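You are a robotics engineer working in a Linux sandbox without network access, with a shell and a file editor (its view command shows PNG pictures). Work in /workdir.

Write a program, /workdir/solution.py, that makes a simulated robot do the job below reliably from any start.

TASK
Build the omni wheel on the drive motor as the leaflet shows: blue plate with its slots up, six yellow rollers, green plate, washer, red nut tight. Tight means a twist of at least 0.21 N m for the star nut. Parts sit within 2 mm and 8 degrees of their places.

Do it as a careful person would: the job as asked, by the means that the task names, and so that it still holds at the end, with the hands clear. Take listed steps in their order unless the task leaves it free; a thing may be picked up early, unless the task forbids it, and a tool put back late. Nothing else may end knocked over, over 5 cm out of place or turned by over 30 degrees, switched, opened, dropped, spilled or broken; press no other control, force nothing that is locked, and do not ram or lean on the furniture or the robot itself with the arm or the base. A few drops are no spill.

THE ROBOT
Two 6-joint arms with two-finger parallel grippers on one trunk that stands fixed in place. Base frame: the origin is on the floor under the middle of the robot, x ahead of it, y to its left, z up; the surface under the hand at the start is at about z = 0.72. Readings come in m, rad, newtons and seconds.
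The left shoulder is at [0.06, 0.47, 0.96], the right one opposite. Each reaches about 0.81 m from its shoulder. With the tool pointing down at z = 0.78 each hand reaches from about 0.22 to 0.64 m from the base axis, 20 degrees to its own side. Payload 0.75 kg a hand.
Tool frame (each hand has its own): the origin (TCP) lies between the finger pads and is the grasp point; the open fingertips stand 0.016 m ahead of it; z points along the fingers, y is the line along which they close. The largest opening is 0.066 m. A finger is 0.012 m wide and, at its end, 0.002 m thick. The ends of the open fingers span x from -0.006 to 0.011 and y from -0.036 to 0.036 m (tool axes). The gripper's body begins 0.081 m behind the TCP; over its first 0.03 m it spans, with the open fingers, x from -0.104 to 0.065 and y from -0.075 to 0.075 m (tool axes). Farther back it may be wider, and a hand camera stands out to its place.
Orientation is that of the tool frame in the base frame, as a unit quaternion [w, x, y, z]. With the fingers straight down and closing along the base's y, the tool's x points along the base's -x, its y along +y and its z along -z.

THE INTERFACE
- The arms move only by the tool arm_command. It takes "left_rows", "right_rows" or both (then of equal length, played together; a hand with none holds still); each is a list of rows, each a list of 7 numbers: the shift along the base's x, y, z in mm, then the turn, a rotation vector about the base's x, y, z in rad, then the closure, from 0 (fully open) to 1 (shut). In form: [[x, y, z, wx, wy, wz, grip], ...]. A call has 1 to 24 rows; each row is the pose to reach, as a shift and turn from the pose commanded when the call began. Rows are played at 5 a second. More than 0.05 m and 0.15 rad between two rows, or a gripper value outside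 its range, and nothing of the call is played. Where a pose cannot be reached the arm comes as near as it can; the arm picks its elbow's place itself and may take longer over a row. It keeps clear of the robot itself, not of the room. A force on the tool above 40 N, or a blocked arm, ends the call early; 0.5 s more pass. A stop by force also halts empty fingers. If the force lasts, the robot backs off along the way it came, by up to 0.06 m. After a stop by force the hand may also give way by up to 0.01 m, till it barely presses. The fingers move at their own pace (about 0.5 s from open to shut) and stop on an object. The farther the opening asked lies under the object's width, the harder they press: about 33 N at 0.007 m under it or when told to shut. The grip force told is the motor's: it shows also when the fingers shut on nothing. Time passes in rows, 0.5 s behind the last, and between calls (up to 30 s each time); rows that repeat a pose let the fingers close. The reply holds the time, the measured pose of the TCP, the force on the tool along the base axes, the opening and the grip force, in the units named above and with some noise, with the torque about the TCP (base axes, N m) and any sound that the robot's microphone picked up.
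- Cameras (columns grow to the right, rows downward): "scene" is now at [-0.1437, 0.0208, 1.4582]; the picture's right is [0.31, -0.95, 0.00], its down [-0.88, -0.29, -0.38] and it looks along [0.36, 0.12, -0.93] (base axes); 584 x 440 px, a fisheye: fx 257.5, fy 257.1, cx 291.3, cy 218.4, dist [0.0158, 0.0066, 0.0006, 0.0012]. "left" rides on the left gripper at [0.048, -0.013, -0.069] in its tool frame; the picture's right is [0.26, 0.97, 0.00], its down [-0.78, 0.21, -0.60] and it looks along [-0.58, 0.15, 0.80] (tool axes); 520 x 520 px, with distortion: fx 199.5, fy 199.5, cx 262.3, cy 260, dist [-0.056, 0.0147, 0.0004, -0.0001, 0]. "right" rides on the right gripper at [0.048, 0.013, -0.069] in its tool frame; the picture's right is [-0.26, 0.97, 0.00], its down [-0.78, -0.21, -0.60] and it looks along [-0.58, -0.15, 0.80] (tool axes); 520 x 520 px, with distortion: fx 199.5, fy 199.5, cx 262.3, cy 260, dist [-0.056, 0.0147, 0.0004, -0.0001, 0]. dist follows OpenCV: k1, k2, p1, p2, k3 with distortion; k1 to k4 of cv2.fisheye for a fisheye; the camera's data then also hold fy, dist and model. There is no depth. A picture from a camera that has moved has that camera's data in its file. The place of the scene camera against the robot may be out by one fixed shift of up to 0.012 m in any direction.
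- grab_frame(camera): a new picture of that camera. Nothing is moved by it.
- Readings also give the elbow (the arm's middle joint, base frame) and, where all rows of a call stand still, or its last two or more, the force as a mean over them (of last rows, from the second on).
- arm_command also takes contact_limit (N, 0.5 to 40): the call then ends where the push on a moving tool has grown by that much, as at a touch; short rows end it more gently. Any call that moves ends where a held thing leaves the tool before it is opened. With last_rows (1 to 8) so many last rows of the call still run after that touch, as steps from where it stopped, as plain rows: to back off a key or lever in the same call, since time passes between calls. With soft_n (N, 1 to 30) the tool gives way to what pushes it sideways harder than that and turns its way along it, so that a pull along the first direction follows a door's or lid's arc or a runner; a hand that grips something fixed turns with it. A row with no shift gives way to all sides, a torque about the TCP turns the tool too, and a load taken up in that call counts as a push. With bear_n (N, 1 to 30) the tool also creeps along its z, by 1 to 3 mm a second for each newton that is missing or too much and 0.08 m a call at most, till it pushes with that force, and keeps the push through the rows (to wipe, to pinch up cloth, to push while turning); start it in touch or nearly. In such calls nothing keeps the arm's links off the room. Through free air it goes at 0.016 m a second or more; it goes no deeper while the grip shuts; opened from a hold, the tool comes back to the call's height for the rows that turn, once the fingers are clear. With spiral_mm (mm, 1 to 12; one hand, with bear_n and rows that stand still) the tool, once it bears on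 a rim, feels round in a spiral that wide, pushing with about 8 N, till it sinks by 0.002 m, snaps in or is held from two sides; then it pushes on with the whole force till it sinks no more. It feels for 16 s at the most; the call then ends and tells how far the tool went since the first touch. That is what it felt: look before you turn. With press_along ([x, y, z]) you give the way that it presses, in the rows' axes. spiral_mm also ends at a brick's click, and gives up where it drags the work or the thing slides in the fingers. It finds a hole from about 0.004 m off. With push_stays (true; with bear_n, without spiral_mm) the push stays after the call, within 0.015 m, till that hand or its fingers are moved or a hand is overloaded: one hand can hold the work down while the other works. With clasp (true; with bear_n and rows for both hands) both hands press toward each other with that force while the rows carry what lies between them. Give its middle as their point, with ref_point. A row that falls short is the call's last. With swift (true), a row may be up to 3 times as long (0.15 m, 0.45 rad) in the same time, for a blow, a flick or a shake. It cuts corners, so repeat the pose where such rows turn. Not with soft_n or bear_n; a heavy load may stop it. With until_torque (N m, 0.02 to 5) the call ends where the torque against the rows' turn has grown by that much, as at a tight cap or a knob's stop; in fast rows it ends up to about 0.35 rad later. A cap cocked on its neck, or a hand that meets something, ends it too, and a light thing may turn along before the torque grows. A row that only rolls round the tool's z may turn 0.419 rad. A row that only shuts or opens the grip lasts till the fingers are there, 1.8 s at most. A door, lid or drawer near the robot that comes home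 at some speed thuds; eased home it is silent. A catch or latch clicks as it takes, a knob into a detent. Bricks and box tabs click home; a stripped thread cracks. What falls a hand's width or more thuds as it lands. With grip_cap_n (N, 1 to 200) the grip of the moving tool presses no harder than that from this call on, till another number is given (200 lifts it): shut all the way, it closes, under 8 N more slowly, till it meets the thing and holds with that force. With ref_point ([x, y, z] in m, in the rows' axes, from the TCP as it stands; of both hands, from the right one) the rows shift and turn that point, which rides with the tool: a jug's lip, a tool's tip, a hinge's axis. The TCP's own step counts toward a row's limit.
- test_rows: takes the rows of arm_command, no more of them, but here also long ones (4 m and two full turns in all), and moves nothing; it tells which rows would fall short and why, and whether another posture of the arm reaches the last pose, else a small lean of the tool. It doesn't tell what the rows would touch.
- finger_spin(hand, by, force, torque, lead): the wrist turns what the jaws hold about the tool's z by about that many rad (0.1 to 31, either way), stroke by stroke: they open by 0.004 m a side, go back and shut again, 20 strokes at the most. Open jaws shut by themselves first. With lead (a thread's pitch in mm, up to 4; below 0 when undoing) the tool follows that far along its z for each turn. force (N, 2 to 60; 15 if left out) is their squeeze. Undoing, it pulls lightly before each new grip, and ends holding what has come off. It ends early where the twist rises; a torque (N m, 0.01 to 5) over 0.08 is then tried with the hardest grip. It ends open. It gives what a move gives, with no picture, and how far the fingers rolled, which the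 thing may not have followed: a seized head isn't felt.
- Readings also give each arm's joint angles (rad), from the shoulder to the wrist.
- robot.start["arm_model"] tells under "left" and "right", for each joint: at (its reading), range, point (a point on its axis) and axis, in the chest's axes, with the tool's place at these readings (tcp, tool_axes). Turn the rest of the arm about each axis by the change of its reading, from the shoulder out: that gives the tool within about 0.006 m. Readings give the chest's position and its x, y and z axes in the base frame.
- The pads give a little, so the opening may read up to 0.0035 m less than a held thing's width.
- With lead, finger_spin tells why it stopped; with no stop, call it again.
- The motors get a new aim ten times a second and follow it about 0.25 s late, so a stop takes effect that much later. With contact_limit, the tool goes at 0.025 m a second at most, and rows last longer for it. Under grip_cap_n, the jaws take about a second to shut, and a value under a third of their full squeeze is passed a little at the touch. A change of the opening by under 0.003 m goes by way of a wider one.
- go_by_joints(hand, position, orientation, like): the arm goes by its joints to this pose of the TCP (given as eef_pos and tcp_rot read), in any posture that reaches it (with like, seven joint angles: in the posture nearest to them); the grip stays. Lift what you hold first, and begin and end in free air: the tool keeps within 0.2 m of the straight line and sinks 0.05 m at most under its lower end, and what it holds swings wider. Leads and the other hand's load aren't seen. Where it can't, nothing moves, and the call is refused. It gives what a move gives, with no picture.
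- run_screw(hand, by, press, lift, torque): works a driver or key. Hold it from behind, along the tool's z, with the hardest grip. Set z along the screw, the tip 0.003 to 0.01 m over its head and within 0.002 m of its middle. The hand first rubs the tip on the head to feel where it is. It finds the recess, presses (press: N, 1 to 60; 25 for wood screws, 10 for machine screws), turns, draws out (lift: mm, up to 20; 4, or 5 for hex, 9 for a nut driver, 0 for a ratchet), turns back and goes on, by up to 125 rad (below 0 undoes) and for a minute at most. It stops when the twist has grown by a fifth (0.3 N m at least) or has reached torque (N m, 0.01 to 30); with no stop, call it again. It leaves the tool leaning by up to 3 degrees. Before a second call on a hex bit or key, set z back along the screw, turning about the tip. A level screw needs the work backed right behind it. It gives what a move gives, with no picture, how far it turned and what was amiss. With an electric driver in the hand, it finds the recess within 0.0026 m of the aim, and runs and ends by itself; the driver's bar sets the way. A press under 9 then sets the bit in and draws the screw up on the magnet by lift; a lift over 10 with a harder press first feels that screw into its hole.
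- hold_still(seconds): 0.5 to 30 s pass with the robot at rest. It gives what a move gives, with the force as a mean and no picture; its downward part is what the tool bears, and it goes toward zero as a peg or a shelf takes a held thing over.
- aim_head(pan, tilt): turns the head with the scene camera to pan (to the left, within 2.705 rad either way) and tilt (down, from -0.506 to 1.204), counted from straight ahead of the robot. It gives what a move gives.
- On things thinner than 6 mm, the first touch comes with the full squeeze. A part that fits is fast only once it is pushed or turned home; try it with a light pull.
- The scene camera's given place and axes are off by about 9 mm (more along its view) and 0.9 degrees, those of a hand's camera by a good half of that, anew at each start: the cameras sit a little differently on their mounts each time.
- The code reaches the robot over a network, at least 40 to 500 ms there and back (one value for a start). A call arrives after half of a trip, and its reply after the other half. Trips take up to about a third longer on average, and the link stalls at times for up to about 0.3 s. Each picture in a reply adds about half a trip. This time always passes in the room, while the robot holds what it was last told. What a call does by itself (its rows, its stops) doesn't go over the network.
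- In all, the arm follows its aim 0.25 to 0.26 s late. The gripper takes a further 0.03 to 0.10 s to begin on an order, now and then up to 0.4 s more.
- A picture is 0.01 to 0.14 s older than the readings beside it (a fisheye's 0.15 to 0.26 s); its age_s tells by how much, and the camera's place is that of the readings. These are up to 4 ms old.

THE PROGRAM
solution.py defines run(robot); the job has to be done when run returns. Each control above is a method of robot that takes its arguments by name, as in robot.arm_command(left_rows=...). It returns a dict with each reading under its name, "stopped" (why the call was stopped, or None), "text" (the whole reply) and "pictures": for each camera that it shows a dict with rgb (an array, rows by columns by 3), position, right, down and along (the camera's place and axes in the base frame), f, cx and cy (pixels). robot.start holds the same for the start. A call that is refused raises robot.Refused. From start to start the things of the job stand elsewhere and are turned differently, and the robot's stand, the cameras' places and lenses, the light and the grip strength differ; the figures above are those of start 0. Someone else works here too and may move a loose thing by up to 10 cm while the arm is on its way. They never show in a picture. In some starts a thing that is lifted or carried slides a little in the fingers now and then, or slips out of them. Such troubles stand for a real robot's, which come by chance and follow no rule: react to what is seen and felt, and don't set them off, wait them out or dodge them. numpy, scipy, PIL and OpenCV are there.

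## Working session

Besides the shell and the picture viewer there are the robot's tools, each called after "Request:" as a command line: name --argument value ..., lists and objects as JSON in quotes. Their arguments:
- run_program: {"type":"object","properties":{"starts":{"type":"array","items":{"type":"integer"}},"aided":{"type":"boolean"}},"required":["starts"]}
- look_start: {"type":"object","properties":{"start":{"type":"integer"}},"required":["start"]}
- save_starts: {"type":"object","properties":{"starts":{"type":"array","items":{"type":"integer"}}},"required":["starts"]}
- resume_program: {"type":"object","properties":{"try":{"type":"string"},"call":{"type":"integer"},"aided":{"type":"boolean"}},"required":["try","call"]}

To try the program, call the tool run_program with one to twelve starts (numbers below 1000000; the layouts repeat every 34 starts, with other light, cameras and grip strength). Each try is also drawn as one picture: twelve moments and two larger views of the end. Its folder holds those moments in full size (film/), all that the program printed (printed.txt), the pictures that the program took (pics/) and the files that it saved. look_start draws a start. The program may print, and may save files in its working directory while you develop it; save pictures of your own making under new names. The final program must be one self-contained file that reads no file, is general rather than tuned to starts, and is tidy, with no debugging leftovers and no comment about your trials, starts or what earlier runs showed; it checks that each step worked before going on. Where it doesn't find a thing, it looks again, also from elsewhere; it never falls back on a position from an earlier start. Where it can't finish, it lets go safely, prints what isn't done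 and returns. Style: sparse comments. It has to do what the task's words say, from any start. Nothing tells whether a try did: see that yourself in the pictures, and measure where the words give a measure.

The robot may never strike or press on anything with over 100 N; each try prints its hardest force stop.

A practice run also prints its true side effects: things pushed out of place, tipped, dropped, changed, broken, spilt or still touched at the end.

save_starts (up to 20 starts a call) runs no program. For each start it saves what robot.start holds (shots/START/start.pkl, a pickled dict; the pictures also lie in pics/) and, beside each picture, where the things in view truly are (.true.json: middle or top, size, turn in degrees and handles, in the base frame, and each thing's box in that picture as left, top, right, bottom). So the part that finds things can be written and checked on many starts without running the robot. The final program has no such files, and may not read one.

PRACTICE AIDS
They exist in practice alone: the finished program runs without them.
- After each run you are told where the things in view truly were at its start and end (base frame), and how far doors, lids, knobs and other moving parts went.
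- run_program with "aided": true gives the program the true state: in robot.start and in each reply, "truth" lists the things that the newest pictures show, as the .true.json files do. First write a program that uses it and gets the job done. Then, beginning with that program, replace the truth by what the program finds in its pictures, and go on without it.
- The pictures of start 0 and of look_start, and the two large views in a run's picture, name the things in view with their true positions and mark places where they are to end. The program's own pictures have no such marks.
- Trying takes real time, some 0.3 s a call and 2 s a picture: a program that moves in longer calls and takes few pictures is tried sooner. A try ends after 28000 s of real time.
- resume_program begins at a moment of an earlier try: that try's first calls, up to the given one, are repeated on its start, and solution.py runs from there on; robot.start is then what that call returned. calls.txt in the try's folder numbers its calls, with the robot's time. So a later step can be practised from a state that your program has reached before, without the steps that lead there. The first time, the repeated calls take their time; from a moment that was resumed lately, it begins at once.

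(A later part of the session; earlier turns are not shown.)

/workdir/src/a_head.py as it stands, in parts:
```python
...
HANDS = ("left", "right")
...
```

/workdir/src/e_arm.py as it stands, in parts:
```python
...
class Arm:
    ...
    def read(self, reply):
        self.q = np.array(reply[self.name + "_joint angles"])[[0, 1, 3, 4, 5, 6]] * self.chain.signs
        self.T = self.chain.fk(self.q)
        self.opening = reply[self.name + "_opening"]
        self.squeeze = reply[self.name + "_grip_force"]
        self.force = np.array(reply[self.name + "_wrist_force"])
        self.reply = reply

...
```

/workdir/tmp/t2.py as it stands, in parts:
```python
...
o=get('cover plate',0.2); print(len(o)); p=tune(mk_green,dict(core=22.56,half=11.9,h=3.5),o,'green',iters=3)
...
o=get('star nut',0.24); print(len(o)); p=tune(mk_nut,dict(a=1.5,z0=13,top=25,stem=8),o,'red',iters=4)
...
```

```bash
cd /workdir; cat src/a_head.py src/b_view.py src/c_shape.py src/d_fit.py
```

```text
"""Builds the omni wheel on the drive motor: blue plate, six rollers, green plate, washer, nut."""
import cv2
import numpy as np
from scipy import ndimage
from scipy.spatial import ConvexHull
from scipy.spatial.transform import Rotation

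MM = 1e-3
DEG = np.pi / 180
SIXTH = np.pi / 3
UP = np.array([0.0, 0.0, 1.0])
HANDS = ("left", "right")


# ---------------------------------------------------------------- rigid motions

def rot(v):
    return Rotation.from_rotvec(v).as_matrix()


def rotvec(R):
    return Rotation.from_matrix(R).as_rotvec()


def rz(a):
    c, s = np.cos(a), np.sin(a)
    return np.array([[c, -s, 0], [s, c, 0], [0, 0, 1.0]])


def pose(p=(0, 0, 0), R=None):
    T = np.eye(4)
    T[:3, 3] = p
    if R is not None:
        T[:3, :3] = R
    return T


def inv(T):
    return pose(-T[:3, :3].T @ T[:3, 3], T[:3, :3].T)


def apply(T, X):
    return np.asarray(X) @ T[:3, :3].T + T[:3, 3]


def shifted(T, d):
    return pose(T[:3, 3] + d, T[:3, :3])


def unit(v):
    return v / np.maximum(np.linalg.norm(v, axis=-1, keepdims=True), 1e-12)


def wrap(a, period=2 * np.pi):
    return (a + period / 2) % period - period / 2


def heading(v):
    return np.arctan2(v[1], v[0])


def flat(a):
    return np.array([np.cos(a), np.sin(a), 0.0])


def gap(A, B):
    """Shift and turn that lead from pose A to pose B."""
    return np.r_[B[:3, 3] - A[:3, 3], rotvec(B[:3, :3] @ A[:3, :3].T)]


def nudged(T, d):
    return pose(T[:3, 3] + d[:3], rot(d[3:]) @ T[:3, :3])


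def turn_between(a, b):
    axis = np.cross(a, b)
    return rot(unit(axis) * np.arctan2(np.linalg.norm(axis), a @ b))


# ---------------------------------------------------------------- pictures

class View:
    """One picture with its lens; T is the camera's pose."""

    def __init__(self, pic):
        self.rgb = np.asarray(pic["rgb"], np.float32)
        u, _, v = np.linalg.svd(np.array([pic["right"], pic["down"], pic["along"]], float).T)
        self.T = pose(pic["position"], u @ v)
        self.f = np.array([pic["f"], pic.get("fy", pic["f"])])
        self.c = np.array([pic["cx"], pic["cy"]])
        self.k = np.r_[pic.get("dist", []), np.zeros(5)]
        self.fisheye = pic.get("model") == "fisheye"
        self.size = np.array(self.rgb.shape[1::-1])
        self.maps = {}

    def _bend(self, r2):
        k = self.k
        if self.fisheye:
            return 1 + r2 * (k[0] + r2 * (k[1] + r2 * (k[2] + r2 * k[3])))
        return 1 + r2 * (k[0] + r2 * (k[1] + r2 * k[4]))

    def _skew(self, a):
        x, y, k = a[..., 0], a[..., 1], self.k
        r2 = x * x + y * y
        return np.stack([2 * k[2] * x * y + k[3] * (r2 + 2 * x * x),
                         k[2] * (r2 + 2 * y * y) + 2 * k[3] * x * y], -1)

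    def project(self, X):
        """Pixels of points given in the camera's frame."""
        if self.fisheye:
            r = np.maximum(np.hypot(X[..., 0], X[..., 1]), 1e-9)
            t = np.arctan2(r, X[..., 2])
            a = X[..., :2] * (t * self._bend(t * t) / r)[..., None]
        else:
            a = np.clip(X[..., :2] / np.maximum(X[..., 2:], 1e-4), -4, 4)
            a = a * self._bend((a * a).sum(-1))[..., None] + self._skew(a)
        return a * self.f + self.c

    def rays(self, uv):
        d = (np.asarray(uv, float) - self.c) / self.f
        a = d
        for _ in range(12):
            a = (d if self.fisheye else d - self._skew(a)) / self._bend((a * a).sum(-1))[..., None]
        if self.fisheye:
            t = np.maximum(np.linalg.norm(a, axis=-1, keepdims=True), 1e-9)
            return np.concatenate([a * np.sin(t) / t, np.cos(t)], -1)
        return unit(np.concatenate([a, np.ones_like(a[..., :1])], -1))

    def pixels(self, X):
        return self.project(apply(inv(self.T), X))

    def on_level(self, uv, z):
        r = self.rays(uv) @ self.T[:3, :3].T
        return self.T[:3, 3] + r * ((z - self.T[2, 3]) / np.minimum(r[..., 2], -1e-3))[..., None]

    def inside(self, uv, margin=3):
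        return ((uv > margin) & (uv < self.size - 1 - margin)).all(-1)

    def sample(self, image, uv):
        shape = uv.shape[:-1]
        if uv.size == 0:
            return np.zeros(shape + image.shape[2:], np.float32)
        m = uv.reshape(shape[0], -1, 2).astype(np.float32)
        out = cv2.remap(image, m, None, cv2.INTER_LINEAR, borderMode=cv2.BORDER_REPLICATE)
        return out.reshape(shape + image.shape[2:])

    def colour(self, name):
        """How much each pixel looks like the plastic of that colour, 0 to 1."""
        if name not in self.maps:
            r, g, b = np.moveaxis(cv2.GaussianBlur(self.balanced(), (0, 0), 0.6), -1, 0)
            top = np.maximum(np.maximum(r, g), b) + 12
            if name == "blue":
                v = ramp((b - r) / top, 0.22, 0.42) * ramp((b - g) / top, 0.04, 0.14)
            elif name == "green":
                v = ramp((g - r) / top, 0.15, 0.35) * ramp((g - b) / top, 0.05, 0.20)
            elif name == "red":
                v = ramp((r - g) / top, 0.25, 0.45) * ramp((g - b) / top, 0.25, 0.12)
            else:
                v = ramp((g - b) / top, 0.25, 0.45) * ramp((r - g) / top, 0.42, 0.30) * ramp((r - g) / top, -0.15, -0.05)
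            self.maps[name] = v.astype(np.float32)
        return self.maps[name]

    def balanced(self):
        """The picture with the colour cast taken out, going by its greyish parts."""
        if "balanced" not in self.maps:
            px = self.rgb[::4, ::4].reshape(-1, 3)
            top, low = px.max(1), px.min(1)
            grey = px[(top > 50) & (top < 245) & (top - low < 0.33 * top)]
            cast = np.median(grey / grey.mean(1, keepdims=True), 0) if len(grey) > 200 else np.ones(3)
            self.maps["balanced"] = self.rgb / cast.astype(np.float32)
        return self.maps["balanced"]


def ramp(v, zero, one):
    return np.clip((v - zero) / (one - zero), 0, 1)


# ---------------------------------------------------------------- shapes

class Shape:
    """A union of convex pieces, with points strewn along their edges."""

    def __init__(self, pieces, spacing=0.8 * MM):
        planes, self.starts, rows = [], [], []
        for index, corners in enumerate(pieces):
            hull = ConvexHull(corners)
            self.starts.append(sum(map(len, planes)))
            planes.append(hull.equations[np.unique(hull.equations.round(6), axis=0, return_index=True)[1]])
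            for i, (tri, near) in enumerate(zip(hull.simplices, hull.neighbors)):
                for k, j in enumerate(near):
                    n1, n2 = hull.equations[i, :3], hull.equations[j, :3]
                    if j < i or n1 @ n2 > 1 - 1e-7:
                        continue
                    a, b = corners[np.delete(tri, k)]
                    length = np.linalg.norm(b - a)
                    count = max(1, round(length / spacing))
                    for s in (np.arange(count) + 0.5) / count:
                        rows.append(np.r_[a + s * (b - a), (b - a) / length, n1, n2, length / count, index])
        self.planes = np.vstack(planes).astype(np.float32)
        rows = np.array(rows)
        open_air = self.depth(rows[:, :3] + 0.1 * MM * unit(rows[:, 6:9] + rows[:, 9:12])) > 0.03 * MM
        rows = rows[open_air]
        self.points, self.tangents, self.n1, self.n2 = (rows[:, i:i + 3] for i in (0, 3, 6, 9))
        self.lengths, self.piece = rows[:, 12], rows[:, 13].astype(int)
        self.corners = np.vstack(pieces)

    def depth(self, X):
        """Roughly how far points lie outside the shape."""
        d = X @ self.planes[:, :3].T + self.planes[:, 3]
        return np.maximum.reduceat(d, self.starts, axis=1).min(1)

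    def reach(self, eye, directions):
        """Length of each ray up to the shape, infinite where it misses."""
        slope = directions.astype(np.float32) @ self.planes[:, :3].T
        slope[slope == 0] = 1e-12
        t = -(self.planes[:, :3] @ eye + self.planes[:, 3]).astype(np.float32) / slope
        enter = np.maximum.reduceat(np.where(slope < 0, t, 0), self.starts, axis=1)
        leave = np.minimum.reduceat(np.where(slope > 0, t, np.inf), self.starts, axis=1)
        return np.where(enter < leave, enter, np.inf).min(1)

    def reach_from_camera(self, T, rays):
        return self.reach(inv(T)[:3, 3], rays @ T[:3, :3])


def prism(outline, z0, z1):
    outline = np.asarray(outline, float)
    return np.vstack([np.c_[outline, np.full(len(outline), z)] for z in (z0, z1)]) * MM


def ring(radius, n, phase=0.0):
    a = phase + 2 * np.pi * np.arange(n) / n
    return radius * np.c_[np.cos(a), np.sin(a)]


def lathe(profile, n=32):
    """A convex body of revolution from (radius, height) pairs in mm."""
    return np.vstack([np.c_[ring(r, n), np.full(n, z)] for r, z in profile]) * MM


def sixfold(pieces):
    return [p @ rz(k * SIXTH).T for k in range(6) for p in pieces]


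def hex_sector(inner, outer, z0, z1):
    t = np.tan(SIXTH / 2)
    return prism([(inner, -inner * t), (inner, inner * t), (outer, outer * t), (outer, -outer * t)], z0, z1)


def post(core, half, rim, z0, z1):
    """The wedge between two roller pockets."""
    first = np.arcsin(half / rim)
    arc = [rim * flat(a)[:2] for a in np.linspace(first, SIXTH - first, 5)]
    foot = np.array([core, half, 0])
    return prism(arc + [foot[:2], (rz(SIXTH) @ (foot * [1, -1, 1]))[:2]], z0, z1)


# ---------------------------------------------------------------- fitting shapes to pictures

def outline(view, shape, T, others=(), creases=False, clear=2.5):
    """Visible edge points of a shape at pose T in the camera's frame.

    Gives their indices, pixels and outward normals in the picture."""
    eye = inv(T)[:3, 3]
    sight = shape.points - eye
    f1, f2 = (sight * shape.n1).sum(1) < 0, (sight * shape.n2).sum(1) < 0
    wanted = f1 != f2
    if creases:
        wanted |= f1 & f2 & ((shape.n1 * shape.n2).sum(1) < 0.8)
    idx = np.flatnonzero(wanted)
    X = apply(T, shape.points[idx])
    uv = view.project(X)
    along = view.project(X + 0.1 * MM * shape.tangents[idx] @ T[:3, :3].T) - uv
    normal = unit(along[:, ::-1] * [1, -1])
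    side = view.project(X + 0.1 * MM * (shape.n1[idx] + shape.n2[idx]) @ T[:3, :3].T) - uv
    normal *= np.where((normal * side).sum(1) < 0, -1, 1)[:, None]
    ok = view.inside(uv, 5) & (X[:, 2] > 0.01) & (np.linalg.norm(along, axis=1) > 0.02 * view.f[0] * MM / X[:, 2])
    idx, X, uv, normal = idx[ok], X[ok], uv[ok], normal[ok]
    if len(idx) == 0:
        return idx, uv, normal
    far = np.linalg.norm(X, axis=1)
    if creases:
        ok = shape.reach_from_camera(T, view.rays(uv + 0.3 * normal)) > far - 1.0 * MM
    else:
        ok = np.ones(len(idx), bool)
        for d in (0.3, clear):
            ok[ok] = np.isinf(shape.reach_from_camera(T, view.rays(uv[ok] + d * normal[ok])))
    for other, where in others:
        for d in (-clear, clear):
            ok[ok] = other.reach_from_camera(where, view.rays(uv[ok] + d * normal[ok])) > far[ok]
    return idx[ok], uv[ok], normal[ok]


def colour_edges(view, colour, uv, normal, span):
    """Offsets along the normals to where the colour ends, and how sure each is."""
    steps = np.arange(-span - 2, span + 2.01, 0.5)
    v = view.sample(view.colour(colour), uv[:, None] + steps[:, None] * normal[:, None])
    drop = (v[:, :-8] + v[:, 2:-6] - v[:, 6:-2] - v[:, 8:]) / 2
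    steps = steps[4:-4]
    best = np.argmax(drop * np.exp(-0.5 * (steps / (1.2 * span)) ** 2), 1)
    sure = drop[np.arange(len(uv)), best]
    offset = steps[best]
    fine = np.arange(-2.5, 2.51, 0.5)
    for _ in range(2):
        c = view.sample(view.rgb, uv[:, None] + (offset[:, None] + fine)[..., None] * normal[:, None])
        inner, outer = c[:, :2].mean(1), c[:, -2:].mean(1)
        across = inner - outer
        share = ((c - outer[:, None]) * across[:, None]).sum(-1) / ((across * across).sum(-1)[:, None] + 1)
        offset = offset + np.clip(np.clip(share, 0, 1).sum(1) * 0.5 - 2.75, -1.2, 1.2)
    return offset, ramp(sure, 0.2, 0.5)


def plain_edges(view, uv, normal, span):
    """The same for any edge, whatever its colours."""
    steps = np.arange(-span - 1.5, span + 1.51, 0.5)
    along = normal[:, None, ::-1] * [1, -1]
    at = uv[:, None] + steps[:, None] * normal[:, None]
    c = sum(view.sample(view.rgb, at + s * along) for s in (-1, 0, 1)) / 3
    rise = np.linalg.norm(c[:, 4:] - c[:, :-4], axis=-1) / ((c[:, 4:] + c[:, :-4]).mean(-1) + 60)
    steps = steps[2:-2]
    peak = (rise[:, 1:-1] >= rise[:, :-2]) & (rise[:, 1:-1] >= rise[:, 2:])
    worth = np.minimum(rise[:, 1:-1], 0.25) * peak * np.exp(-0.5 * (steps[1:-1] / (0.6 * span)) ** 2)
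    best, row = np.argmax(worth, 1) + 1, np.arange(len(uv))
    a, b, c = rise[row, best - 1], rise[row, best], rise[row, best + 1]
    offset = steps[best] + 0.5 * np.clip((a - c) / (2 * (a - 2 * b + c) - 1e-9), -0.5, 0.5)
    return offset, ramp(b, 0.03, 0.12) * (worth.max(1) > 0)


class Fit:
    """A shape's pose in the camera's frame, with what the picture tells about it."""

    def __init__(self, T, info, share, count, rms):
        self.T, self.info, self.share, self.count, self.rms = T, info, share, count, rms


def fit_shape(view, shape, T, colour=None, others=(), prior=None, spans=(8, 5, 3, 2, 2)):
    """Moves the pose T till the shape's edges lie on the picture's.

    prior is (pose, 6x6 information) for shifts and turns about the shape's origin."""
    T0, firm = prior if prior else (T, np.diag([1 / 0.05 ** 2] * 3 + [1 / 0.5 ** 2] * 3))
    info, share, count, rms = np.zeros((6, 6)), 0.0, 0, 9.0
    for span in spans:
        idx, uv, normal = outline(view, shape, T, others, creases=colour is None)
        if len(idx) < 12:
            return Fit(T, np.zeros((6, 6)), 0.0, 0, 9.0)
        offset, sure = colour_edges(view, colour, uv, normal, span) if colour else plain_edges(view, uv, normal, span)
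        goal = uv + offset[:, None] * normal
        X = apply(T, shape.points[idx])
        # Neighbouring pixels tell much the same, so a point counts by the length that it stands for.
        weight = np.minimum(shape.lengths[idx] * view.f[0] / X[:, 2], 4) / 4
        for _ in range(3):
            X = apply(T, shape.points[idx])
            at = view.project(X)
            slope = np.stack([((view.project(X + 1e-5 * e) - at) * normal).sum(1) for e in np.eye(3)], 1) / 1e-5
            J = np.c_[slope, np.cross(X - T[:3, 3], slope)]
            miss = ((goal - at) * normal).sum(1)
            scale = 0.25 * span
            w = weight * sure / (1 + (miss / scale) ** 2) ** 2 / max(scale, 0.5) ** 2
            info = J.T @ (J * w[:, None])
            T = nudged(T, np.linalg.solve(info + firm, J.T @ (w * miss) + firm @ gap(T, T0)))
        good = (np.abs(miss) < 1.0) & (sure > 0.3)
        share, count = (weight * good).sum() / weight.sum(), (weight * good).sum()
        rms = np.sqrt((w * miss ** 2).sum() / max(w.sum(), 1e-9))
    return Fit(T, info, share, count, rms)
```

```bash
cd /workdir; cat src/e_arm.py src/f_room.py; cat dev/mk.sh dev/xl.py dev/lib.py dev/parts.py
```

```text
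# ---------------------------------------------------------------- arms

def rx(a):
    c, s = np.cos(a), np.sin(a)
    return np.array([[1.0, 0, 0], [0, c, -s], [0, s, c]])


def ry(a):
    c, s = np.cos(a), np.sin(a)
    return np.array([[c, 0, s], [0, 1.0, 0], [-s, 0, c]])


DOWN = np.diag([-1.0, 1.0, -1.0])
AHEAD = ry(np.pi / 2)


def facing(yaw, lean=0.0, side=0.0):
    """Fingers down, the camera looking along yaw; lean tips them that way, side to the left of it."""
    return rz(yaw) @ ry(-lean) @ rx(side) @ DOWN


class Chain:
    """Kinematics of one arm. The angles are signed as for the right arm."""

    def __init__(self, model, chest):
        points = np.array(model["point"])
        self.shoulder = points[1] + chest
        upper = points[3] - points[1]
        self.upper = np.linalg.norm(upper)
        self.fore = np.linalg.norm(points[5] - points[3])
        self.hand = np.linalg.norm(model["tcp"] - points[5])
        self.crook = np.arcsin(upper @ np.cross(model["axis"][1], UP) / self.upper) - model["at"][1]
        mirror = np.sign(model["axis"][0][2])
        self.signs = np.array([mirror, 1, 1, mirror, 1, mirror])
        self.limits = np.array(model["range"])[[0, 1, 3, 4, 5, 6]]

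    def frames(self, q):
        """The tool's pose, and each joint's axis and a point on it."""
        A = rz(q[0])
        elbow = self.shoulder + self.upper * (A @ ry(q[1] + self.crook))[:, 2]
        B = A @ ry(q[1] + q[2] - np.pi / 2)
        wrist = elbow + self.fore * B[:, 0]
        C = B @ rx(q[3]) @ ry(q[4])
        T = pose(wrist + self.hand * C[:, 0], C @ rx(q[5]) @ AHEAD)
        return (T, np.array([UP, A[:, 1], A[:, 1], B[:, 0], C[:, 1], C[:, 0]]),
                np.array([self.shoulder, self.shoulder, elbow, wrist, wrist, wrist]))

    def fk(self, q):
        return self.frames(q)[0]

    def jacobian(self, q):
        T, axes, points = self.frames(q)
        return np.c_[np.cross(axes, T[:3, 3] - points), axes].T

    def ik(self, T):
        """Joint angles for a pose, elbow up and wrist bent down; None beyond the reach."""
        w = T[:3, 3] - self.hand * T[:3, 2] - self.shoulder
        far = np.linalg.norm(w)
        bend = (far ** 2 - self.upper ** 2 - self.fore ** 2) / (2 * self.upper * self.fore)
        if abs(bend) > 1:
            return None
        bend = np.arccos(bend)
        q0 = heading(w)
        q1 = (np.arctan2(np.hypot(w[0], w[1]), w[2]) - self.crook
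              - np.arctan2(self.fore * np.sin(bend), self.upper + self.fore * np.cos(bend)))
        q2 = bend + self.crook
        M = (rz(q0) @ ry(q1 + q2 - np.pi / 2)).T @ T[:3, :3] @ AHEAD.T
        return np.array([q0, q1, q2, np.arctan2(M[1, 0], -M[2, 0]), np.arccos(np.clip(M[0, 0], -1, 1)),
                         np.arctan2(M[0, 1], M[0, 2])])

    def ease(self, q):
        """Room in rad to the nearest limit, stretched elbow or straight wrist."""
        if q is None:
            return -1.0
        return min((q - self.limits[:, 0]).min(), (self.limits[:, 1] - q).min(), q[2] - self.crook - 0.2, q[4] - 0.2)


class Interrupted(Exception):
    """A move ended early."""


class Arm:
    """Moves one arm to a fraction of a millimetre by leading each joint through its friction."""

    WIDE = 0.066

    def __init__(self, robot, name):
        self.robot, self.name = robot, name
        self.chain = Chain(robot.start["arm_model"][name], np.array(robot.start["chest position"]))
        self.lag = np.array([0.005, 0.012, 0.010, 0.018, 0.004, 0.004])
        self.bias = np.zeros(6)
        self.doubt = np.tile(np.diag([0.004, 0.004]) ** 2, (6, 1, 1))
        self.closure = 0.0
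        self.read(robot.start)
        self.sent = self.q.copy()

    def read(self, reply):
        self.q = np.array(reply[self.name + "_joint angles"])[[0, 1, 3, 4, 5, 6]] * self.chain.signs
        self.T = self.chain.fk(self.q)
        self.opening = reply[self.name + "_opening"]
        self.squeeze = reply[self.name + "_grip_force"]
        self.force = np.array(reply[self.name + "_wrist_force"])
        self.reply = reply

    def send(self, path, closure=None, **options):
        """Plays joint aims as rows; closure is one value, or one for each."""
        closures = np.broadcast_to(self.closure if closure is None else closure, len(path))
        for i in range(0, len(path), 24):
            T0 = self.chain.fk(self.sent)
            rows = [[*(gap(T0, self.chain.fk(q)) * [1e3, 1e3, 1e3, 1, 1, 1]).tolist(), float(c)]
                    for q, c in zip(path[i:i + 24], closures[i:i + 24])]
            self.read(self.robot.arm_command(**{self.name + "_rows": rows}, **options))
            self.sent, self.closure = np.array(path[i:i + 24][-1]), rows[-1][6]
            if self.reply["stopped"]:
                self.sent = self.q + self.bias
                self.doubt[:, 0, 0] = 0.02 ** 2
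                raise Interrupted(self.reply["stopped"])

    def jump(self, T):
        """Goes to a pose by the robot's own joint move, which also pins down the commanded pose."""
        x, y, z, w = Rotation.from_matrix(T[:3, :3]).as_quat().tolist()
        self.read(self.robot.go_by_joints(hand=self.name, position=T[:3, 3].tolist(), orientation=[w, x, y, z]))
        self.sent = self.chain.ik(T)

    def divide(self, a, b, step):
        """Joint aims from a to b, a row apart."""
        poses = [self.chain.fk(a + (b - a) * s) for s in np.linspace(0, 1, 9)]
        rate = max(max(np.linalg.norm(d[:3]) / step, np.linalg.norm(d[3:]) / 0.12)
                   for d in map(gap, poses, poses[1:]))
        n = max(1, int(np.ceil(8 * rate)))
        return [a + (b - a) * (i + 1) / n for i in range(n)]

    def follow(self, path, closure=None, learn=True, rest=True, **options):
        """Takes the joints through these angles."""
        path = np.array(path)
        steps = np.diff(np.vstack([self.q, path]), axis=0)
        way = np.zeros(6)
        aims = []
        for q, step in zip(path, steps):
            way = np.where(np.abs(step) > 1.5e-4, np.sign(step), way)
            aims.append(q + self.bias + self.lag * way)
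        before, aim = self.q, aims[-1]
        aims = self.divide(self.sent, aims[0], 0.045)[:-1] + aims + [aim]
        if rest:
            aims.append(path[-1] + self.bias)
        self.send(aims, closure, **options)
        travel = np.abs(steps).sum(0)
        self.doubt += (0.0004 + 0.004 * np.minimum(travel.max(), 0.7)) ** 2 * np.diag([1, 0.3])
        for j in np.flatnonzero(way if learn else []):
            h = np.array([1, way[j]])
            surprise = aim[j] - self.q[j] - self.bias[j] - self.lag[j] * way[j]
            slid = (self.q[j] - before[j]) * way[j] > 0.001 or travel[j] > 0.03
            if slid or surprise * way[j] > 0:
                gain = self.doubt[j] @ h / (h @ self.doubt[j] @ h + self.NOISE[j] ** 2)
                self.bias[j] += gain[0] * surprise
                self.lag[j] = np.clip(self.lag[j] + gain[1] * surprise, 0, 0.05)
                self.doubt[j] -= np.outer(gain, h @ self.doubt[j])

    NOISE = np.array([0.0008, 0.001, 0.0015, 0.003, 0.002, 0.003])

    def line(self, A, B, step):
        d = gap(A, B)
        n = max(1, int(np.ceil(max(np.linalg.norm(d[:3]) / step, np.linalg.norm(d[3:]) / 0.1))))
        path = [self.chain.ik(nudged(A, d * (i + 1) / n)) for i in range(n)]
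        if min(map(self.chain.ease, path)) < -0.12:
            raise Interrupted("out of reach")
        return path

    def slide(self, T, step=0.02, **options):
        """Moves the tool in a straight line."""
        self.follow(self.line(self.T, T, step), **options)

    def swing(self, q, step=0.035, **options):
        """Moves by the joints."""
        self.follow(self.divide(self.q, q, step), **options)

    def jaws(self, width, **options):
        self.send([self.sent] * 2, np.clip(1 - width / self.WIDE, 0, 1), **options)


# ---------------------------------------------------------------- keeping clear

class Block:
    """An obstacle: a box, or an upright cylinder if it has two half sizes."""

    def __init__(self, T, half, margin=0.0):
        self.back, self.half, self.margin = inv(T), np.array(half, float), margin

    def distance(self, X):
        p = np.abs(apply(self.back, X))
        if len(self.half) == 2:
            p = np.stack([np.hypot(p[..., 0], p[..., 1]), p[..., 2]], -1)
        d = p - self.half
        return np.linalg.norm(np.maximum(d, 0), axis=-1) + np.minimum(d.max(-1), 0) - self.margin


def box(T, low, high, margin=0.0):
    low, high = np.array(low) * MM, np.array(high) * MM
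    return Block(T @ pose((low + high) / 2), (high - low) / 2, margin)


def drum(T, radius, z0, z1, margin=0.0):
    return Block(T @ pose((0, 0, (z0 + z1) / 2 * MM)), (radius * MM, (z1 - z0) / 2 * MM), margin)


def lattice(xs, ys, zs, pad):
    return np.array([[x, y, z, pad] for x in xs for y in ys for z in zs]) * MM


# Rows of x, y, z and a radius, in the tool's frame; a finger's y counts outward from its pad.
FINGER = np.vstack([lattice(np.linspace(2.5 - 5 - 0.36 * h, 2.5 + 5 + 0.30 * h, 5),
                            [1 + 0.1 * h, 1 + 0.42 * min(h, 60)], [15 - h], 1 + 0.04 * h)
                    for h in (0, 3, 6, 10, 14, 19, 24, 30, 37, 45, 54, 64, 76)])
GRIPPER = np.vstack([lattice([-16, 16], np.linspace(-69, 69, 11), [-82, -102], 12),
                     lattice([-40, -60], [-15, 15], [-110, -125], 12),
                     lattice([-80], [-16, 0, 16], [-87, -125], 12),
                     lattice([-98], [-16, 0, 16], [-96, -112], 12),
                     lattice([35, 56], [-13, 13], [-72, -85], 14),
                     lattice([0], [0], [-125, -150, -175, -200], 42)])


def hand_points(opening):
    one = FINGER + [0, opening / 2, 0, 0]
    return np.vstack([one, one * [1, -1, 1, 1], GRIPPER])


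def clearance(points, blocks):
    """Least distance between rows of x, y, z, radius and the blocks."""
    return np.min([(b.distance(points[..., :3]) - points[..., 3]).min(-1) for b in blocks], 0)


def carried(T, points):
    return np.c_[apply(T, points[:, :3]), points[:, 3]]


def arm_points(chain, q, tool):
    T, _, joints = chain.frames(q)
    fore = np.c_[np.linspace(joints[2], joints[3], 8), np.full(8, 0.04)]
    return np.vstack([carried(T, tool), fore])


def room_blocks(station):
    """Wall, window sill and leaflet; station lies on the table under the leaflet's middle."""
    face = station @ pose((-0.096, 0, 0), ry(0.505))
    return [box(station, (105, -1500, -500), (600, 1500, 1500), 0.006),
            box(station, (48, -560, 265), (300, 1500, 320), 0.01),
            box(face, (0, -210, -20), (200, 210, 303), 0.002)]


def route(chain, q0, q1, tool, blocks, room=0.012):
    """Joint angles to pass on a clear way from q0 to q1, or None."""
    def free(q):
        return clearance(arm_points(chain, q, tool), blocks)

    def drawn_back(q, back, up):
        T = chain.fk(q)
        inward = unit((chain.shoulder - T[:3, 3]) * [1, 1, 0])
        return chain.ik(shifted(T, up * UP + back * inward))

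    def clear(a, b):
        n = 2 + int(np.abs(b - a) @ [60, 60, 40, 20, 20, 10])
        qs = np.linspace(a, b, n)
        points = np.array([arm_points(chain, q, tool) for q in qs])
        # Close to either end the way may be as narrow as it is there.
        need = room
        for end, slack in ends:
            away = np.linalg.norm(points[:, :, :3] - end[:, :3], axis=-1).max(1)
            need = np.minimum(need, min(slack, room) - 0.001 + 0.15 * away)
        return (clearance(points, blocks) >= need).all()

    ends = [(arm_points(chain, q, tool), free(q)) for q in (q0, q1)]
    offs = [(0, 0), (0, 0.03), (0.03, 0.05), (0.0, 0.08), (0.06, 0.08), (0.05, 0.14), (0.12, 0.06), (0.12, 0.14),
            (0.2, 0.17)]
    stops = []
    for q in (q0, q1):
        near = [(np.hypot(*off), drawn_back(q, *off)) for off in offs]
        stops.append([(cost, s) for cost, s in near if chain.ease(s) > -0.1 and (cost == 0 or clear(q, s))])
    for _, a, b in sorted(((c0 + c1, a, b) for c0, a in stops[0] for c1, b in stops[1]), key=lambda w: w[0]):
        if clear(a, b):
            return [a, b, q1]
    return None


cd /workdir; cat $(ls src/*.py | grep -v z_run) dev/xl.py ${1:-tmp/e.py} > solution.py; python3 -m py_compile solution.py; date
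import pickle,time
np.set_printoptions(precision=4,suppress=True,linewidth=200)
_LOG=[]; _SHOTS=[]
def L(*a): _LOG.append(' '.join(str(x) for x in a))
def mmdeg(g): return np.round(g*[1e3,1e3,1e3,1/DEG,1/DEG,1/DEG],1)
def shot(robot,arm,tag=''):
    r=robot.grab_frame(camera=arm.name); _SHOTS.append(dict(cam=arm.name,tag=tag,pic=r['pictures'][arm.name],truth=r.get('truth'),T=arm.T.copy(),q=arm.q.copy(),sent=arm.sent.copy(),opening=arm.opening,read={k:v for k,v in arm.reply.items() if k not in('pictures','truth','text')})); return View(r['pictures'][arm.name])
def run(robot):
    t0=time.time()
    try: main(robot)
    except Exception:
        import traceback; L(traceback.format_exc()); print(traceback.format_exc()[-600:])
    open('log.txt','w').write('\n'.join(_LOG)+'\n'); pickle.dump((_SHOTS,robot.start.get('arm_model')),open('log.pkl','wb')); print('real',round(time.time()-t0))
def truth(t):
    t=t['things'] if isinstance(t,dict) else t
    d={}
    for x in t: d.setdefault(x['name'],[]).append(x)
    return d
import glob,pickle,json,os,time,sys
for _f in sorted(glob.glob('/workdir/src/*.py')): exec(compile(open(_f).read(),_f,'exec'))
np.set_printoptions(precision=4,suppress=True,linewidth=200)
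def loadview(path):
    d=json.load(open(path[:-4]+'.json')); d['rgb']=cv2.imread(path)[:,:,::-1].copy(); return View(d)
def draw(view,items,r=None,size=520,centre=None,text=''):
    """items: (shape,T,creases,others)"""
    P=[]
    for it in items:
        idx,uv,n=outline(view,it[0],it[1],it[3] if len(it)>3 else (),creases=it[2] if len(it)>2 else False); P.append(uv)
    A=P[0] if len(P[0]) else np.array([[0,0],[520,520.]])
    c=(A.min(0)+A.max(0))/2 if centre is None else np.array(centre,float); r=r or (A.max(0)-A.min(0)).max()/2*1.15+4
    s=size/2/r; M=np.array([[s,0,size/2-s*c[0]],[0,s,size/2-s*c[1]]])
    im=cv2.warpAffine(np.clip(view.rgb,0,255).astype(np.uint8)[:,:,::-1].copy(),M,(size,size),flags=cv2.INTER_CUBIC)
    for uv,col in zip(P,[(0,0,255),(255,0,255),(0,255,0),(255,255,0)]*9):
        for q in uv*s+M[:,2]: cv2.circle(im,(int(q[0]*8),int(q[1]*8)),6,col,-1,cv2.LINE_AA,3)
    cv2.putText(im,text,(4,16),0,0.5,(0,255,255),1)
    return im
def sheet(ims,cols,out='/workdir/tmp/a.png'):
    ims=list(ims); H=max(i.shape[0] for i in ims);W=max(i.shape[1] for i in ims)
    ims=[cv2.copyMakeBorder(i,0,H-i.shape[0],0,W-i.shape[1],0) for i in ims]
    while len(ims)%cols: ims.append(ims[0]*0)
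    cv2.imwrite(out,np.vstack([np.hstack(ims[i:i+cols]) for i in range(0,len(ims),cols)]))
def orthoim(view,T,z,half,res,img=None):
    g=np.arange(-half,half+1e-9,res); X,Y=np.meshgrid(g,-g)
    uv=view.project(apply(T,np.stack([X,Y,X*0+z],-1)*MM)).astype(np.float32)
    return cv2.remap(view.rgb if img is None else img,uv,None,cv2.INTER_CUBIC)
def truth(t):
    t=t['things'] if isinstance(t,dict) else t
    d={}
    for x in t: d.setdefault(x['name'],[]).append(x)
    return d
def tune(build,par,obs,colour,iters=4,free=None,spans=(4,2,2),verbose=True):
    """obs: list of [view,T,others]; par: dict. Joint fit of dimensions and poses."""
    names=free or list(par)
    for it in range(iters):
        S=build(**par); Sd=[build(**{**par,n:par[n]+0.25}) for n in names]
        H=np.zeros((len(names),)*2); g=np.zeros(len(names)); sh=[]
        for o in obs:
            v=o[0]; oth=o[2] if len(o)>2 else ()
            f=fit_shape(v,S,o[1],colour,oth,spans=spans); o[1]=T=f.T; sh.append((f.share,f.rms))
            idx,uv,n=outline(v,S,T,oth,creases=colour is None)
            if len(idx)<12: continue
            off,sure=colour_edges(v,colour,uv,n,2.5) if colour else plain_edges(v,uv,n,2.5)
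            X=apply(T,S.points[idx]); slope=np.stack([((v.project(X+1e-5*e)-uv)*n).sum(1) for e in np.eye(3)],1)/1e-5
            J=np.c_[slope,np.cross(X-T[:3,3],slope)]; K=[]
            for D in Sd:
                d=np.linalg.norm(S.points[idx][:,None]-D.points[None],axis=-1)+2e-3*(np.abs(S.n1[idx]+S.n2[idx])[:,None].sum(-1)*0+np.linalg.norm((S.n1[idx]+S.n2[idx])[:,None]-(D.n1+D.n2)[None],axis=-1))
                j=d.argmin(1); e=D.points[j]-S.points[idx]; e-=S.tangents[idx]*(e*S.tangents[idx]).sum(1)[:,None]
                K.append(((e@T[:3,:3].T)*slope).sum(1)/0.25)
            K=np.array(K).T; w=sure/(1+(off/0.9)**2)**2*np.minimum(S.lengths[idx]*v.f[0]/X[:,2],4)/4
            A=J.T@(J*w[:,None])+np.diag([1e2]*3+[1.]*3); B=J.T@(K*w[:,None]); Ai=np.linalg.inv(A)
            H+=K.T@(K*w[:,None])-B.T@Ai@B; g+=K.T@(w*off)-B.T@Ai@(J.T@(w*off))
        d=np.linalg.solve(H+np.eye(len(names))*2,g)
        for n,x in zip(names,d): par[n]+=float(np.clip(1.3*x,-1.5,1.5))
        if verbose: print(np.round(np.mean(sh,0),3),{k:round(x,2) for k,x in par.items()})
    return par
def mk_blue(core=22.56,half=11.9,rim=42.5,bore=6.6,h=8.85): return Shape(sixfold([hex_sector(bore,core,-h,0),post(core,half,rim,-h,0)]))
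def mk_green(core=22.56,half=11.9,rim=42.5,h=3.5,hub=12,top=16): return Shape([prism(ring(core/np.cos(SIXTH/2),6,SIXTH/2),0,h),lathe([(hub,0),(hub,top)],24)]+sixfold([post(core,half,rim,0,h)]))
def mk_nut(r=14.8,a=1.5,z0=13,top=25,stem=8,ch=1.0):
    t=np.linspace(-0.5,0.5,11)*SIXTH; o=lambda d:np.vstack([(r-d+a*np.cos(6*t))[:,None]*np.c_[np.cos(t),np.sin(t)],[0,0]])
    return Shape(sixfold([np.vstack([prism(o(0),z0,top-ch),prism(o(ch),top,top)])])+[lathe([(stem,0),(stem,z0+1)],24)])
def mk_roller(mid=10.5,end=8,half=11):
    return Shape([lathe([(mid-(mid-end)*s*s,half*s) for s in np.linspace(-1,1,9)],32)@ry(np.pi/2).T])
```

```bash
cd /workdir; cat dev/close.py dev/exp008.py dev/fake.py; python3 dev/close.py motor 75 5,7,20,28 3 4 2>&1 | tail -5
```

```text
exec(open('dev/lib.py').read())
tag=sys.argv[1]; r=float(sys.argv[2]); ims=[]
for s in map(int,sys.argv[3].split(',')):
    sh,_=pickle.load(open(f'runs/008_start{s}/log.pkl','rb')); T=truth(sh[0]['truth']); l=T['wheel leaflet'][0]; S=pose([*l['centre'][:2],0.72],rz((l['yaw']+90)*DEG))
    for i,o in enumerate(sh):
        if o['tag']!=tag: continue
        v=View(o['pic'])
        P=[apply(S,[-0.085,-0.287,0.08])] if tag=='motor' else [np.array(t['centre']) for t in T[tag]]
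        p=min(P,key=lambda p:np.linalg.norm(p-v.T[:3,3])); uv=v.pixels(p[None])[0]; R=r*MM*200/np.linalg.norm(p-v.T[:3,3])
        k=200/R; M=np.array([[-k,0,200+k*uv[0]],[0,-k,200+k*uv[1]]]); im=cv2.warpAffine(v.rgb.astype(np.uint8)[:,:,::-1].copy(),M,(400,400),flags=cv2.INTER_CUBIC)
        cv2.putText(im,f'{s} {i} {o["cam"]}',(4,16),0,0.5,(0,255,255),1); ims.append(im)
sheet(ims[:int(sys.argv[4])],int(sys.argv[5]))
def main(robot):
    T=truth(robot.start['truth']); A=Arm(robot,'right'); B=Arm(robot,'left'); rng=np.random.default_rng(1)
    for a in (A,B):
        a.jump(a.chain.fk(a.q+[0,-0.15,0.12,0,0.03,0])); a.swing(a.chain.ik(pose([0.27,a.chain.shoulder[1],1.0],facing(0))))
    robot.aim_head(pan=0,tilt=0.9); r=robot.grab_frame(camera='scene'); T=truth(r['truth']); _SHOTS.append(dict(cam='scene',tag='scene',pic=r['pictures']['scene'],truth=r['truth']))
    l=T['wheel leaflet'][0]; S=pose([*l['centre'][:2],0.72],rz((l['yaw']+90)*DEG)); M=S@pose([-0.085,-0.287,0])
    blocks=room_blocks(S)+[drum(M,20,0,130,0.025),box(S,(-900,-900,-100),(900,900,30),0.015)]
    for b in blocks[:3]: b.margin+=0.012
    tool=hand_points(0.066)
    def go(a,G):
        q=a.chain.ik(G)
        if a.chain.ease(q)<0 or clearance(arm_points(a.chain,q,tool),blocks)<0: return False
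        w=route(a.chain,a.q,q,tool,blocks)
        if w is None: L('no route'); return False
        P=[];p=a.q
        for x in w: P+=a.divide(p,x,0.035) if np.abs(p-x).max()>1e-3 else []; p=x
        a.follow(P,rest=False); return True
    def views(a,name,p,specs):
        az=heading(p-a.chain.shoulder); n=0
        for roll,lean,side,d,off in specs:
            for k in range(12):
                R=facing(az,lean+0.08*(k//2),side*(1-k/14))@rz(roll); G=pose(p-R@[off,0,d+0.008*(k%2)+0.003*k],R)
                if go(a,G): shot(robot,a,name); n+=1; break
        L(name,a.name,n,a.reply['clock'])
    a=A; P=np.array([0.35,-0.15,0.92]); go(a,pose(P,facing(heading(P-a.chain.shoulder),0.35))); q0=a.sent.copy(); D=[]
    def rec(mode,rows): a.send(rows); D.append(np.r_[mode,a.reply['clock'],rows[-1],a.q])
    sg=np.array([1,1,-1,1,1,1.]); w=np.array([6,12,9,13,4,4])*1e-3
    x=q0+sg*0.03; rec(-1,[x]*4)
    for mode,st in enumerate((1.3e-3,4e-3,12e-3)):
        for i in range(12): x=x+sg*st*(1+0.3*rng.uniform(-1,1,6)); rec(mode,[x]*3)
    for i in range(4): rec(3,[x]*3)
    rec(-1,a.divide(x,q0,0.03)+[q0])
    for mode,n in((4,1),(5,6)):
        for i in range(12):
            s=(-1)**i; e=q0+s*(w+0.005)*sg; rec(mode,list(np.linspace(a.sent,e,n+1)[1:])+[e]*4)
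    np.save('D.npy',np.array(D))
    go(a,pose([0.33,-0.3,0.83],facing(0.5,0.0)))
    for o in(0.066,0.05,0.036,0.022,0.01,0.0): a.jaws(o); a.send([a.sent]*3); shot(robot,a,'fing')
    a.jaws(0.066)
    sp=[(0,0.0,0,0.07,0.0),(0,0.45,0,0.07,0.0),(1.2,0.15,0.2,0.07,0.01),(-1.4,0.15,-0.2,0.07,0.01),(0.2,-0.4,0,0.07,0.02)]
    for name in('slotted plate','thick washer','cover plate','star nut'):
        p=np.array(T[name][0]['centre']); views(A,name,p,sp[:3] if name[0:2]=='sl' else sp)
    ms=[(0,0.3,0,0.07,0.0),(0,0.7,0,0.06,0.0),(1.2,0.4,0.2,0.07,0.01),(-1.4,0.4,-0.2,0.07,0.01),(0.,0.8,0.4,0.06,0.02),(0.,0.8,-0.4,0.06,0.02)]
    views(A,'motor',M[:3,3]+[0,0,0.11],ms)
    R=sorted((np.array(t['centre']) for t in T['wheel roller']),key=lambda p:p[1])
    views(A,'wheel roller',R[0],sp)
    go(A,pose([0.27,-0.47,1.0],facing(0)))
    views(B,'motor',M[:3,3]+[0,0,0.11],ms)
    for p in R[-2:]: views(B,'wheel roller',p,sp[:4])
    views(B,'slotted plate',np.array(T['slotted plate'][0]['centre']),sp[:3])
    go(B,pose([0.33,0.3,0.83],facing(-0.5,0.0)))
    for o in(0.066,0.04,0.02,0.0): B.jaws(o); B.send([B.sent]*3); shot(robot,B,'fing')
# kinematic stand-in for the robot, to catch plain errors before a try
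import pickle,json,sys,numpy as np,importlib.util,os
from scipy.spatial.transform import Rotation as Ro
spec=importlib.util.spec_from_file_location('sol','/workdir/solution.py'); S=importlib.util.module_from_spec(spec); spec.loader.exec_module(S)
class R:
    class Refused(Exception): pass
    def __init__(s,n):
        s.start=pickle.load(open(f'/workdir/shots/{n}/start.pkl','rb')); s.tr=json.load(open(f'/workdir/shots/{n}/pics/000_scene.true.json')); s.start['truth']=s.tr; s.r=dict(s.start); s.t=0;s.n=0
        s.ch={h:S.Chain(s.start['arm_model'][h],np.array(s.start['chest position'])) for h in('left','right')}
        s.T={h:s.ch[h].fk(np.array(s.r[h+'_joint angles'])[[0,1,3,4,5,6]]*s.ch[h].signs) for h in s.ch}
    def put(s,h,T):
        s.T[h]=T; s.r[h+'_joint angles']=np.insert(s.ch[h].ik(T)*s.ch[h].signs,2,0).tolist(); s.r['clock']=s.t; s.r['stopped']=None; return dict(s.r)
    def go_by_joints(s,hand,position,orientation): return s.put(hand,S.pose(position,Ro.from_quat(np.roll(orientation,-1)).as_matrix()))
    def arm_command(s,**k):
        for h in s.ch:
            if h+'_rows' in k:
                r=np.array(k[h+'_rows']); d=np.diff(np.vstack([np.zeros(7),r]),axis=0); assert len(r)<=24 and np.linalg.norm(d[:,:3],axis=1).max()<50 and np.linalg.norm(d[:,3:6],axis=1).max()<0.15,d
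                s.t+=0.2*len(r)+0.6; out=s.put(h,S.nudged(s.T[h],r[-1,:6]*[1e-3,1e-3,1e-3,1,1,1]))
        return out
    def aim_head(s,**k): return dict(s.r)
    def grab_frame(s,camera): s.n+=1; return dict(pictures=s.start['pictures'],truth=s.tr)
os.chdir('/workdir/tmp')
for n in sys.argv[1:]:
    S._LOG.clear(); S._SHOTS.clear(); r=R(n); S.run(r); print('\n'.join(S._LOG)); print('sim',r.t,'pics',r.n)
```

View /workdir/start0/pics/000_scene.png

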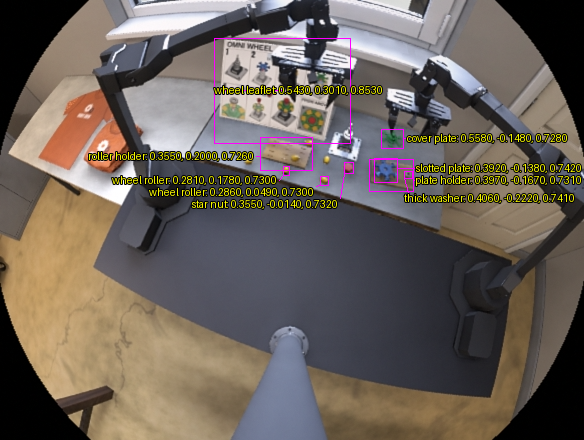

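View /workdir/tmp/a.png

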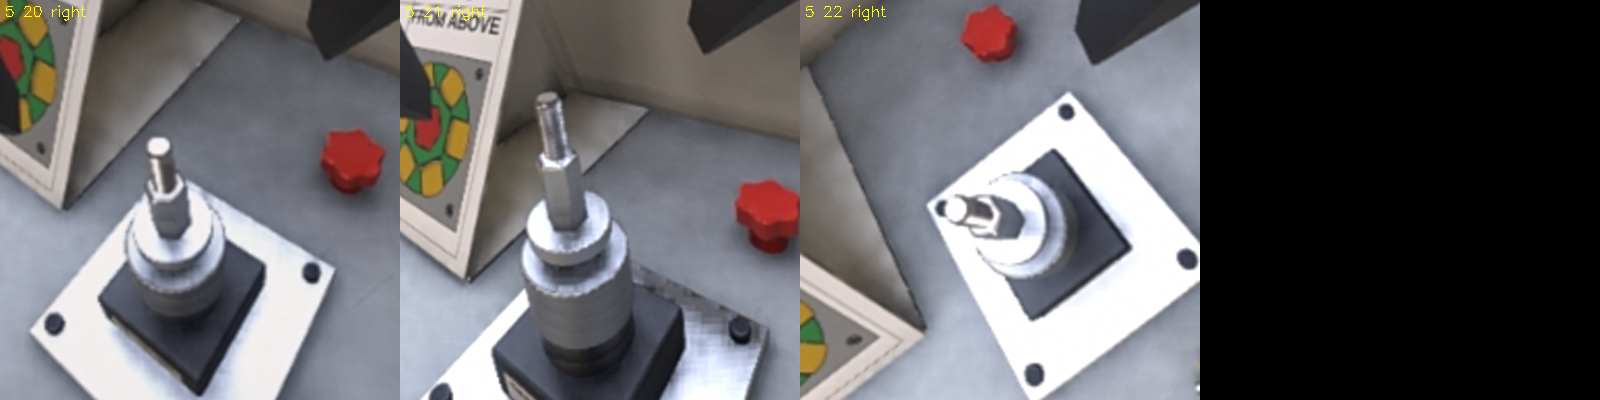

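```bash
cd /workdir; cat > tmp/t.py <<'E'
exec(open('dev/lib.py').read())
from scipy.optimize import least_squares
O=pickle.load(open('tmp/obs8.pkl','rb'))
for s,obs in O.items():
    sh,am=pickle.load(open(f'runs/008_start{s}/log.pkl','rb'))
    print(s,len(sh),[ (c,sum(o['cam']==c for o in obs)) for c in HANDS], obs[0].keys())
    print([(o['i'],o['name'][:3],round(o['share'],2)) for o in obs])
    print(sh[0]['truth']['things'][0] if isinstance(sh[0]['truth'],dict) else sh[0]['truth'][0])
    break
E
python3 tmp/t.py; cat tmp/t2.py | head -60
```

```text
5 48 [('left', 25), ('right', 34)] dict_keys(['i', 'cam', 'name', 'k', 'P', 'f', 'q', 'M', 'C', 'share'])
[(7, 'slo', np.float64(0.8)), (8, 'slo', np.float64(0.84)), (9, 'slo', np.float64(0.83)), (9, 'cov', np.float64(0.9)), (11, 'slo', np.float64(0.84)), (13, 'cov', np.float64(0.9)), (14, 'cov', np.float64(0.89)), (15, 'cov', np.float64(0.86)), (16, 'cov', np.float64(0.9)), (17, 'cov', np.float64(0.87)), (17, 'sta', np.float64(0.72)), (18, 'sta', np.float64(0.85)), (19, 'sta', np.float64(0.91)), (20, 'whe', np.float64(0.96)), (21, 'sta', np.float64(0.76)), (22, 'whe', np.float64(1.0)), (22, 'whe', np.float64(0.8)), (23, 'whe', np.float64(1.0)), (24, 'sta', np.float64(0.78)), (26, 'whe', np.float64(0.94)), (26, 'whe', np.float64(0.95)), (26, 'whe', np.float64(0.63)), (26, 'whe', np.float64(0.61)), (27, 'whe', np.float64(0.94)), (27, 'whe', np.float64(0.93)), (27, 'whe', np.float64(0.63)), (27, 'whe', np.float64(0.58)), (28, 'whe', np.float64(0.79)), (28, 'whe', np.float64(0.95)), (28, 'whe', np.float64(0.95)), (29, 'whe', np.float64(0.85)), (29, 'whe', np.float64(0.94)), (29, 'whe', np.float64(0.93)), (29, 'whe', np.float64(0.94)), (30, 'whe', np.float64(0.97)), (32, 'whe', np.float64(0.95)), (36, 'whe', np.float64(1.0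)), (36, 'whe', np.float64(0.85)), (36, 'whe', np.float64(0.96)), (37, 'whe', np.float64(0.99)), (37, 'whe', np.float64(0.88)), (38, 'whe', np.float64(0.93)), (38, 'whe', np.float64(1.0)), (38, 'whe', np.float64(0.83)), (38, 'whe', np.float64(0.78)), (39, 'whe', np.float64(1.0)), (39, 'whe', np.float64(0.86)), (40, 'whe', np.float64(1.0)), (40, 'whe', np.float64(0.82)), (41, 'whe', np.float64(1.0)), (42, 'slo', np.float64(0.89)), (43, 'slo', np.float64(0.9)), (44, 'whe', np.float64(0.91)), (45, 'whe', np.float64(0.88)), (45, 'whe', np.float64(0.56)), (46, 'whe', np.float64(0.77)), (46, 'whe', np.float64(0.95)), (47, 'whe', np.float64(0.93)), (47, 'whe', np.float64(0.96))]
{'name': 'slotted plate', 'centre': [0.426, -0.153, 0.742], 'size': [0.082, 0.085, 0.01], 'yaw': -101.0, 'tilt': 0, 'foot_top_z': [0.737, 0.747]}
exec(open('dev/lib.py').read()); exec(open('dev/parts.py').read())
from scipy.optimize import least_squares
np.set_printoptions(precision=1)
out=pickle.load(open('tmp/obs8.pkl','rb'))
for s,obs in out.items():
    sh,model=pickle.load(open(f'runs/008_start{s}/log.pkl','rb'))
    for name in('cover plate','star nut','wheel roller'):
        e=np.array([gap(o['C']@o['f'].T,o['P']) for o in obs if o['name']==name]); print(s,name,e.mean(0)*1e3)
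SH={s:pickle.load(open(f'runs/008_start{s}/log.pkl','rb'))[0] for s in out}
def get(name,far): return [[View(SH[s][o['i']]['pic']),o['f'].T] for s in out for o in out[s] if o['name']==name and np.linalg.norm(o['f'].T[:3,3])<far]
o=get('cover plate',0.2); print(len(o)); p=tune(mk_green,dict(core=22.56,half=11.9,h=3.5),o,'green',iters=3)
S=mk_green(**p); ims=[draw(v,[(S,T)],size=400) for v,T in o[:5]]
o=get('star nut',0.24); print(len(o)); p=tune(mk_nut,dict(a=1.5,z0=13,top=25,stem=8),o,'red',iters=4)
S=mk_nut(**p); ims+=[draw(v,[(S,T)],size=400) for v,T in o[::max(1,len(o)//5)][:5]]
o=get('wheel roller',0.16)[:30]; print(len(o)); p=tune(mk_roller,dict(end=8,half=11),o,'yellow',iters=3)
S=mk_roller(**p); ims+=[draw(v,[(S,T)],size=400) for v,T in o[::6][:5]]
sheet(ims,5)
```

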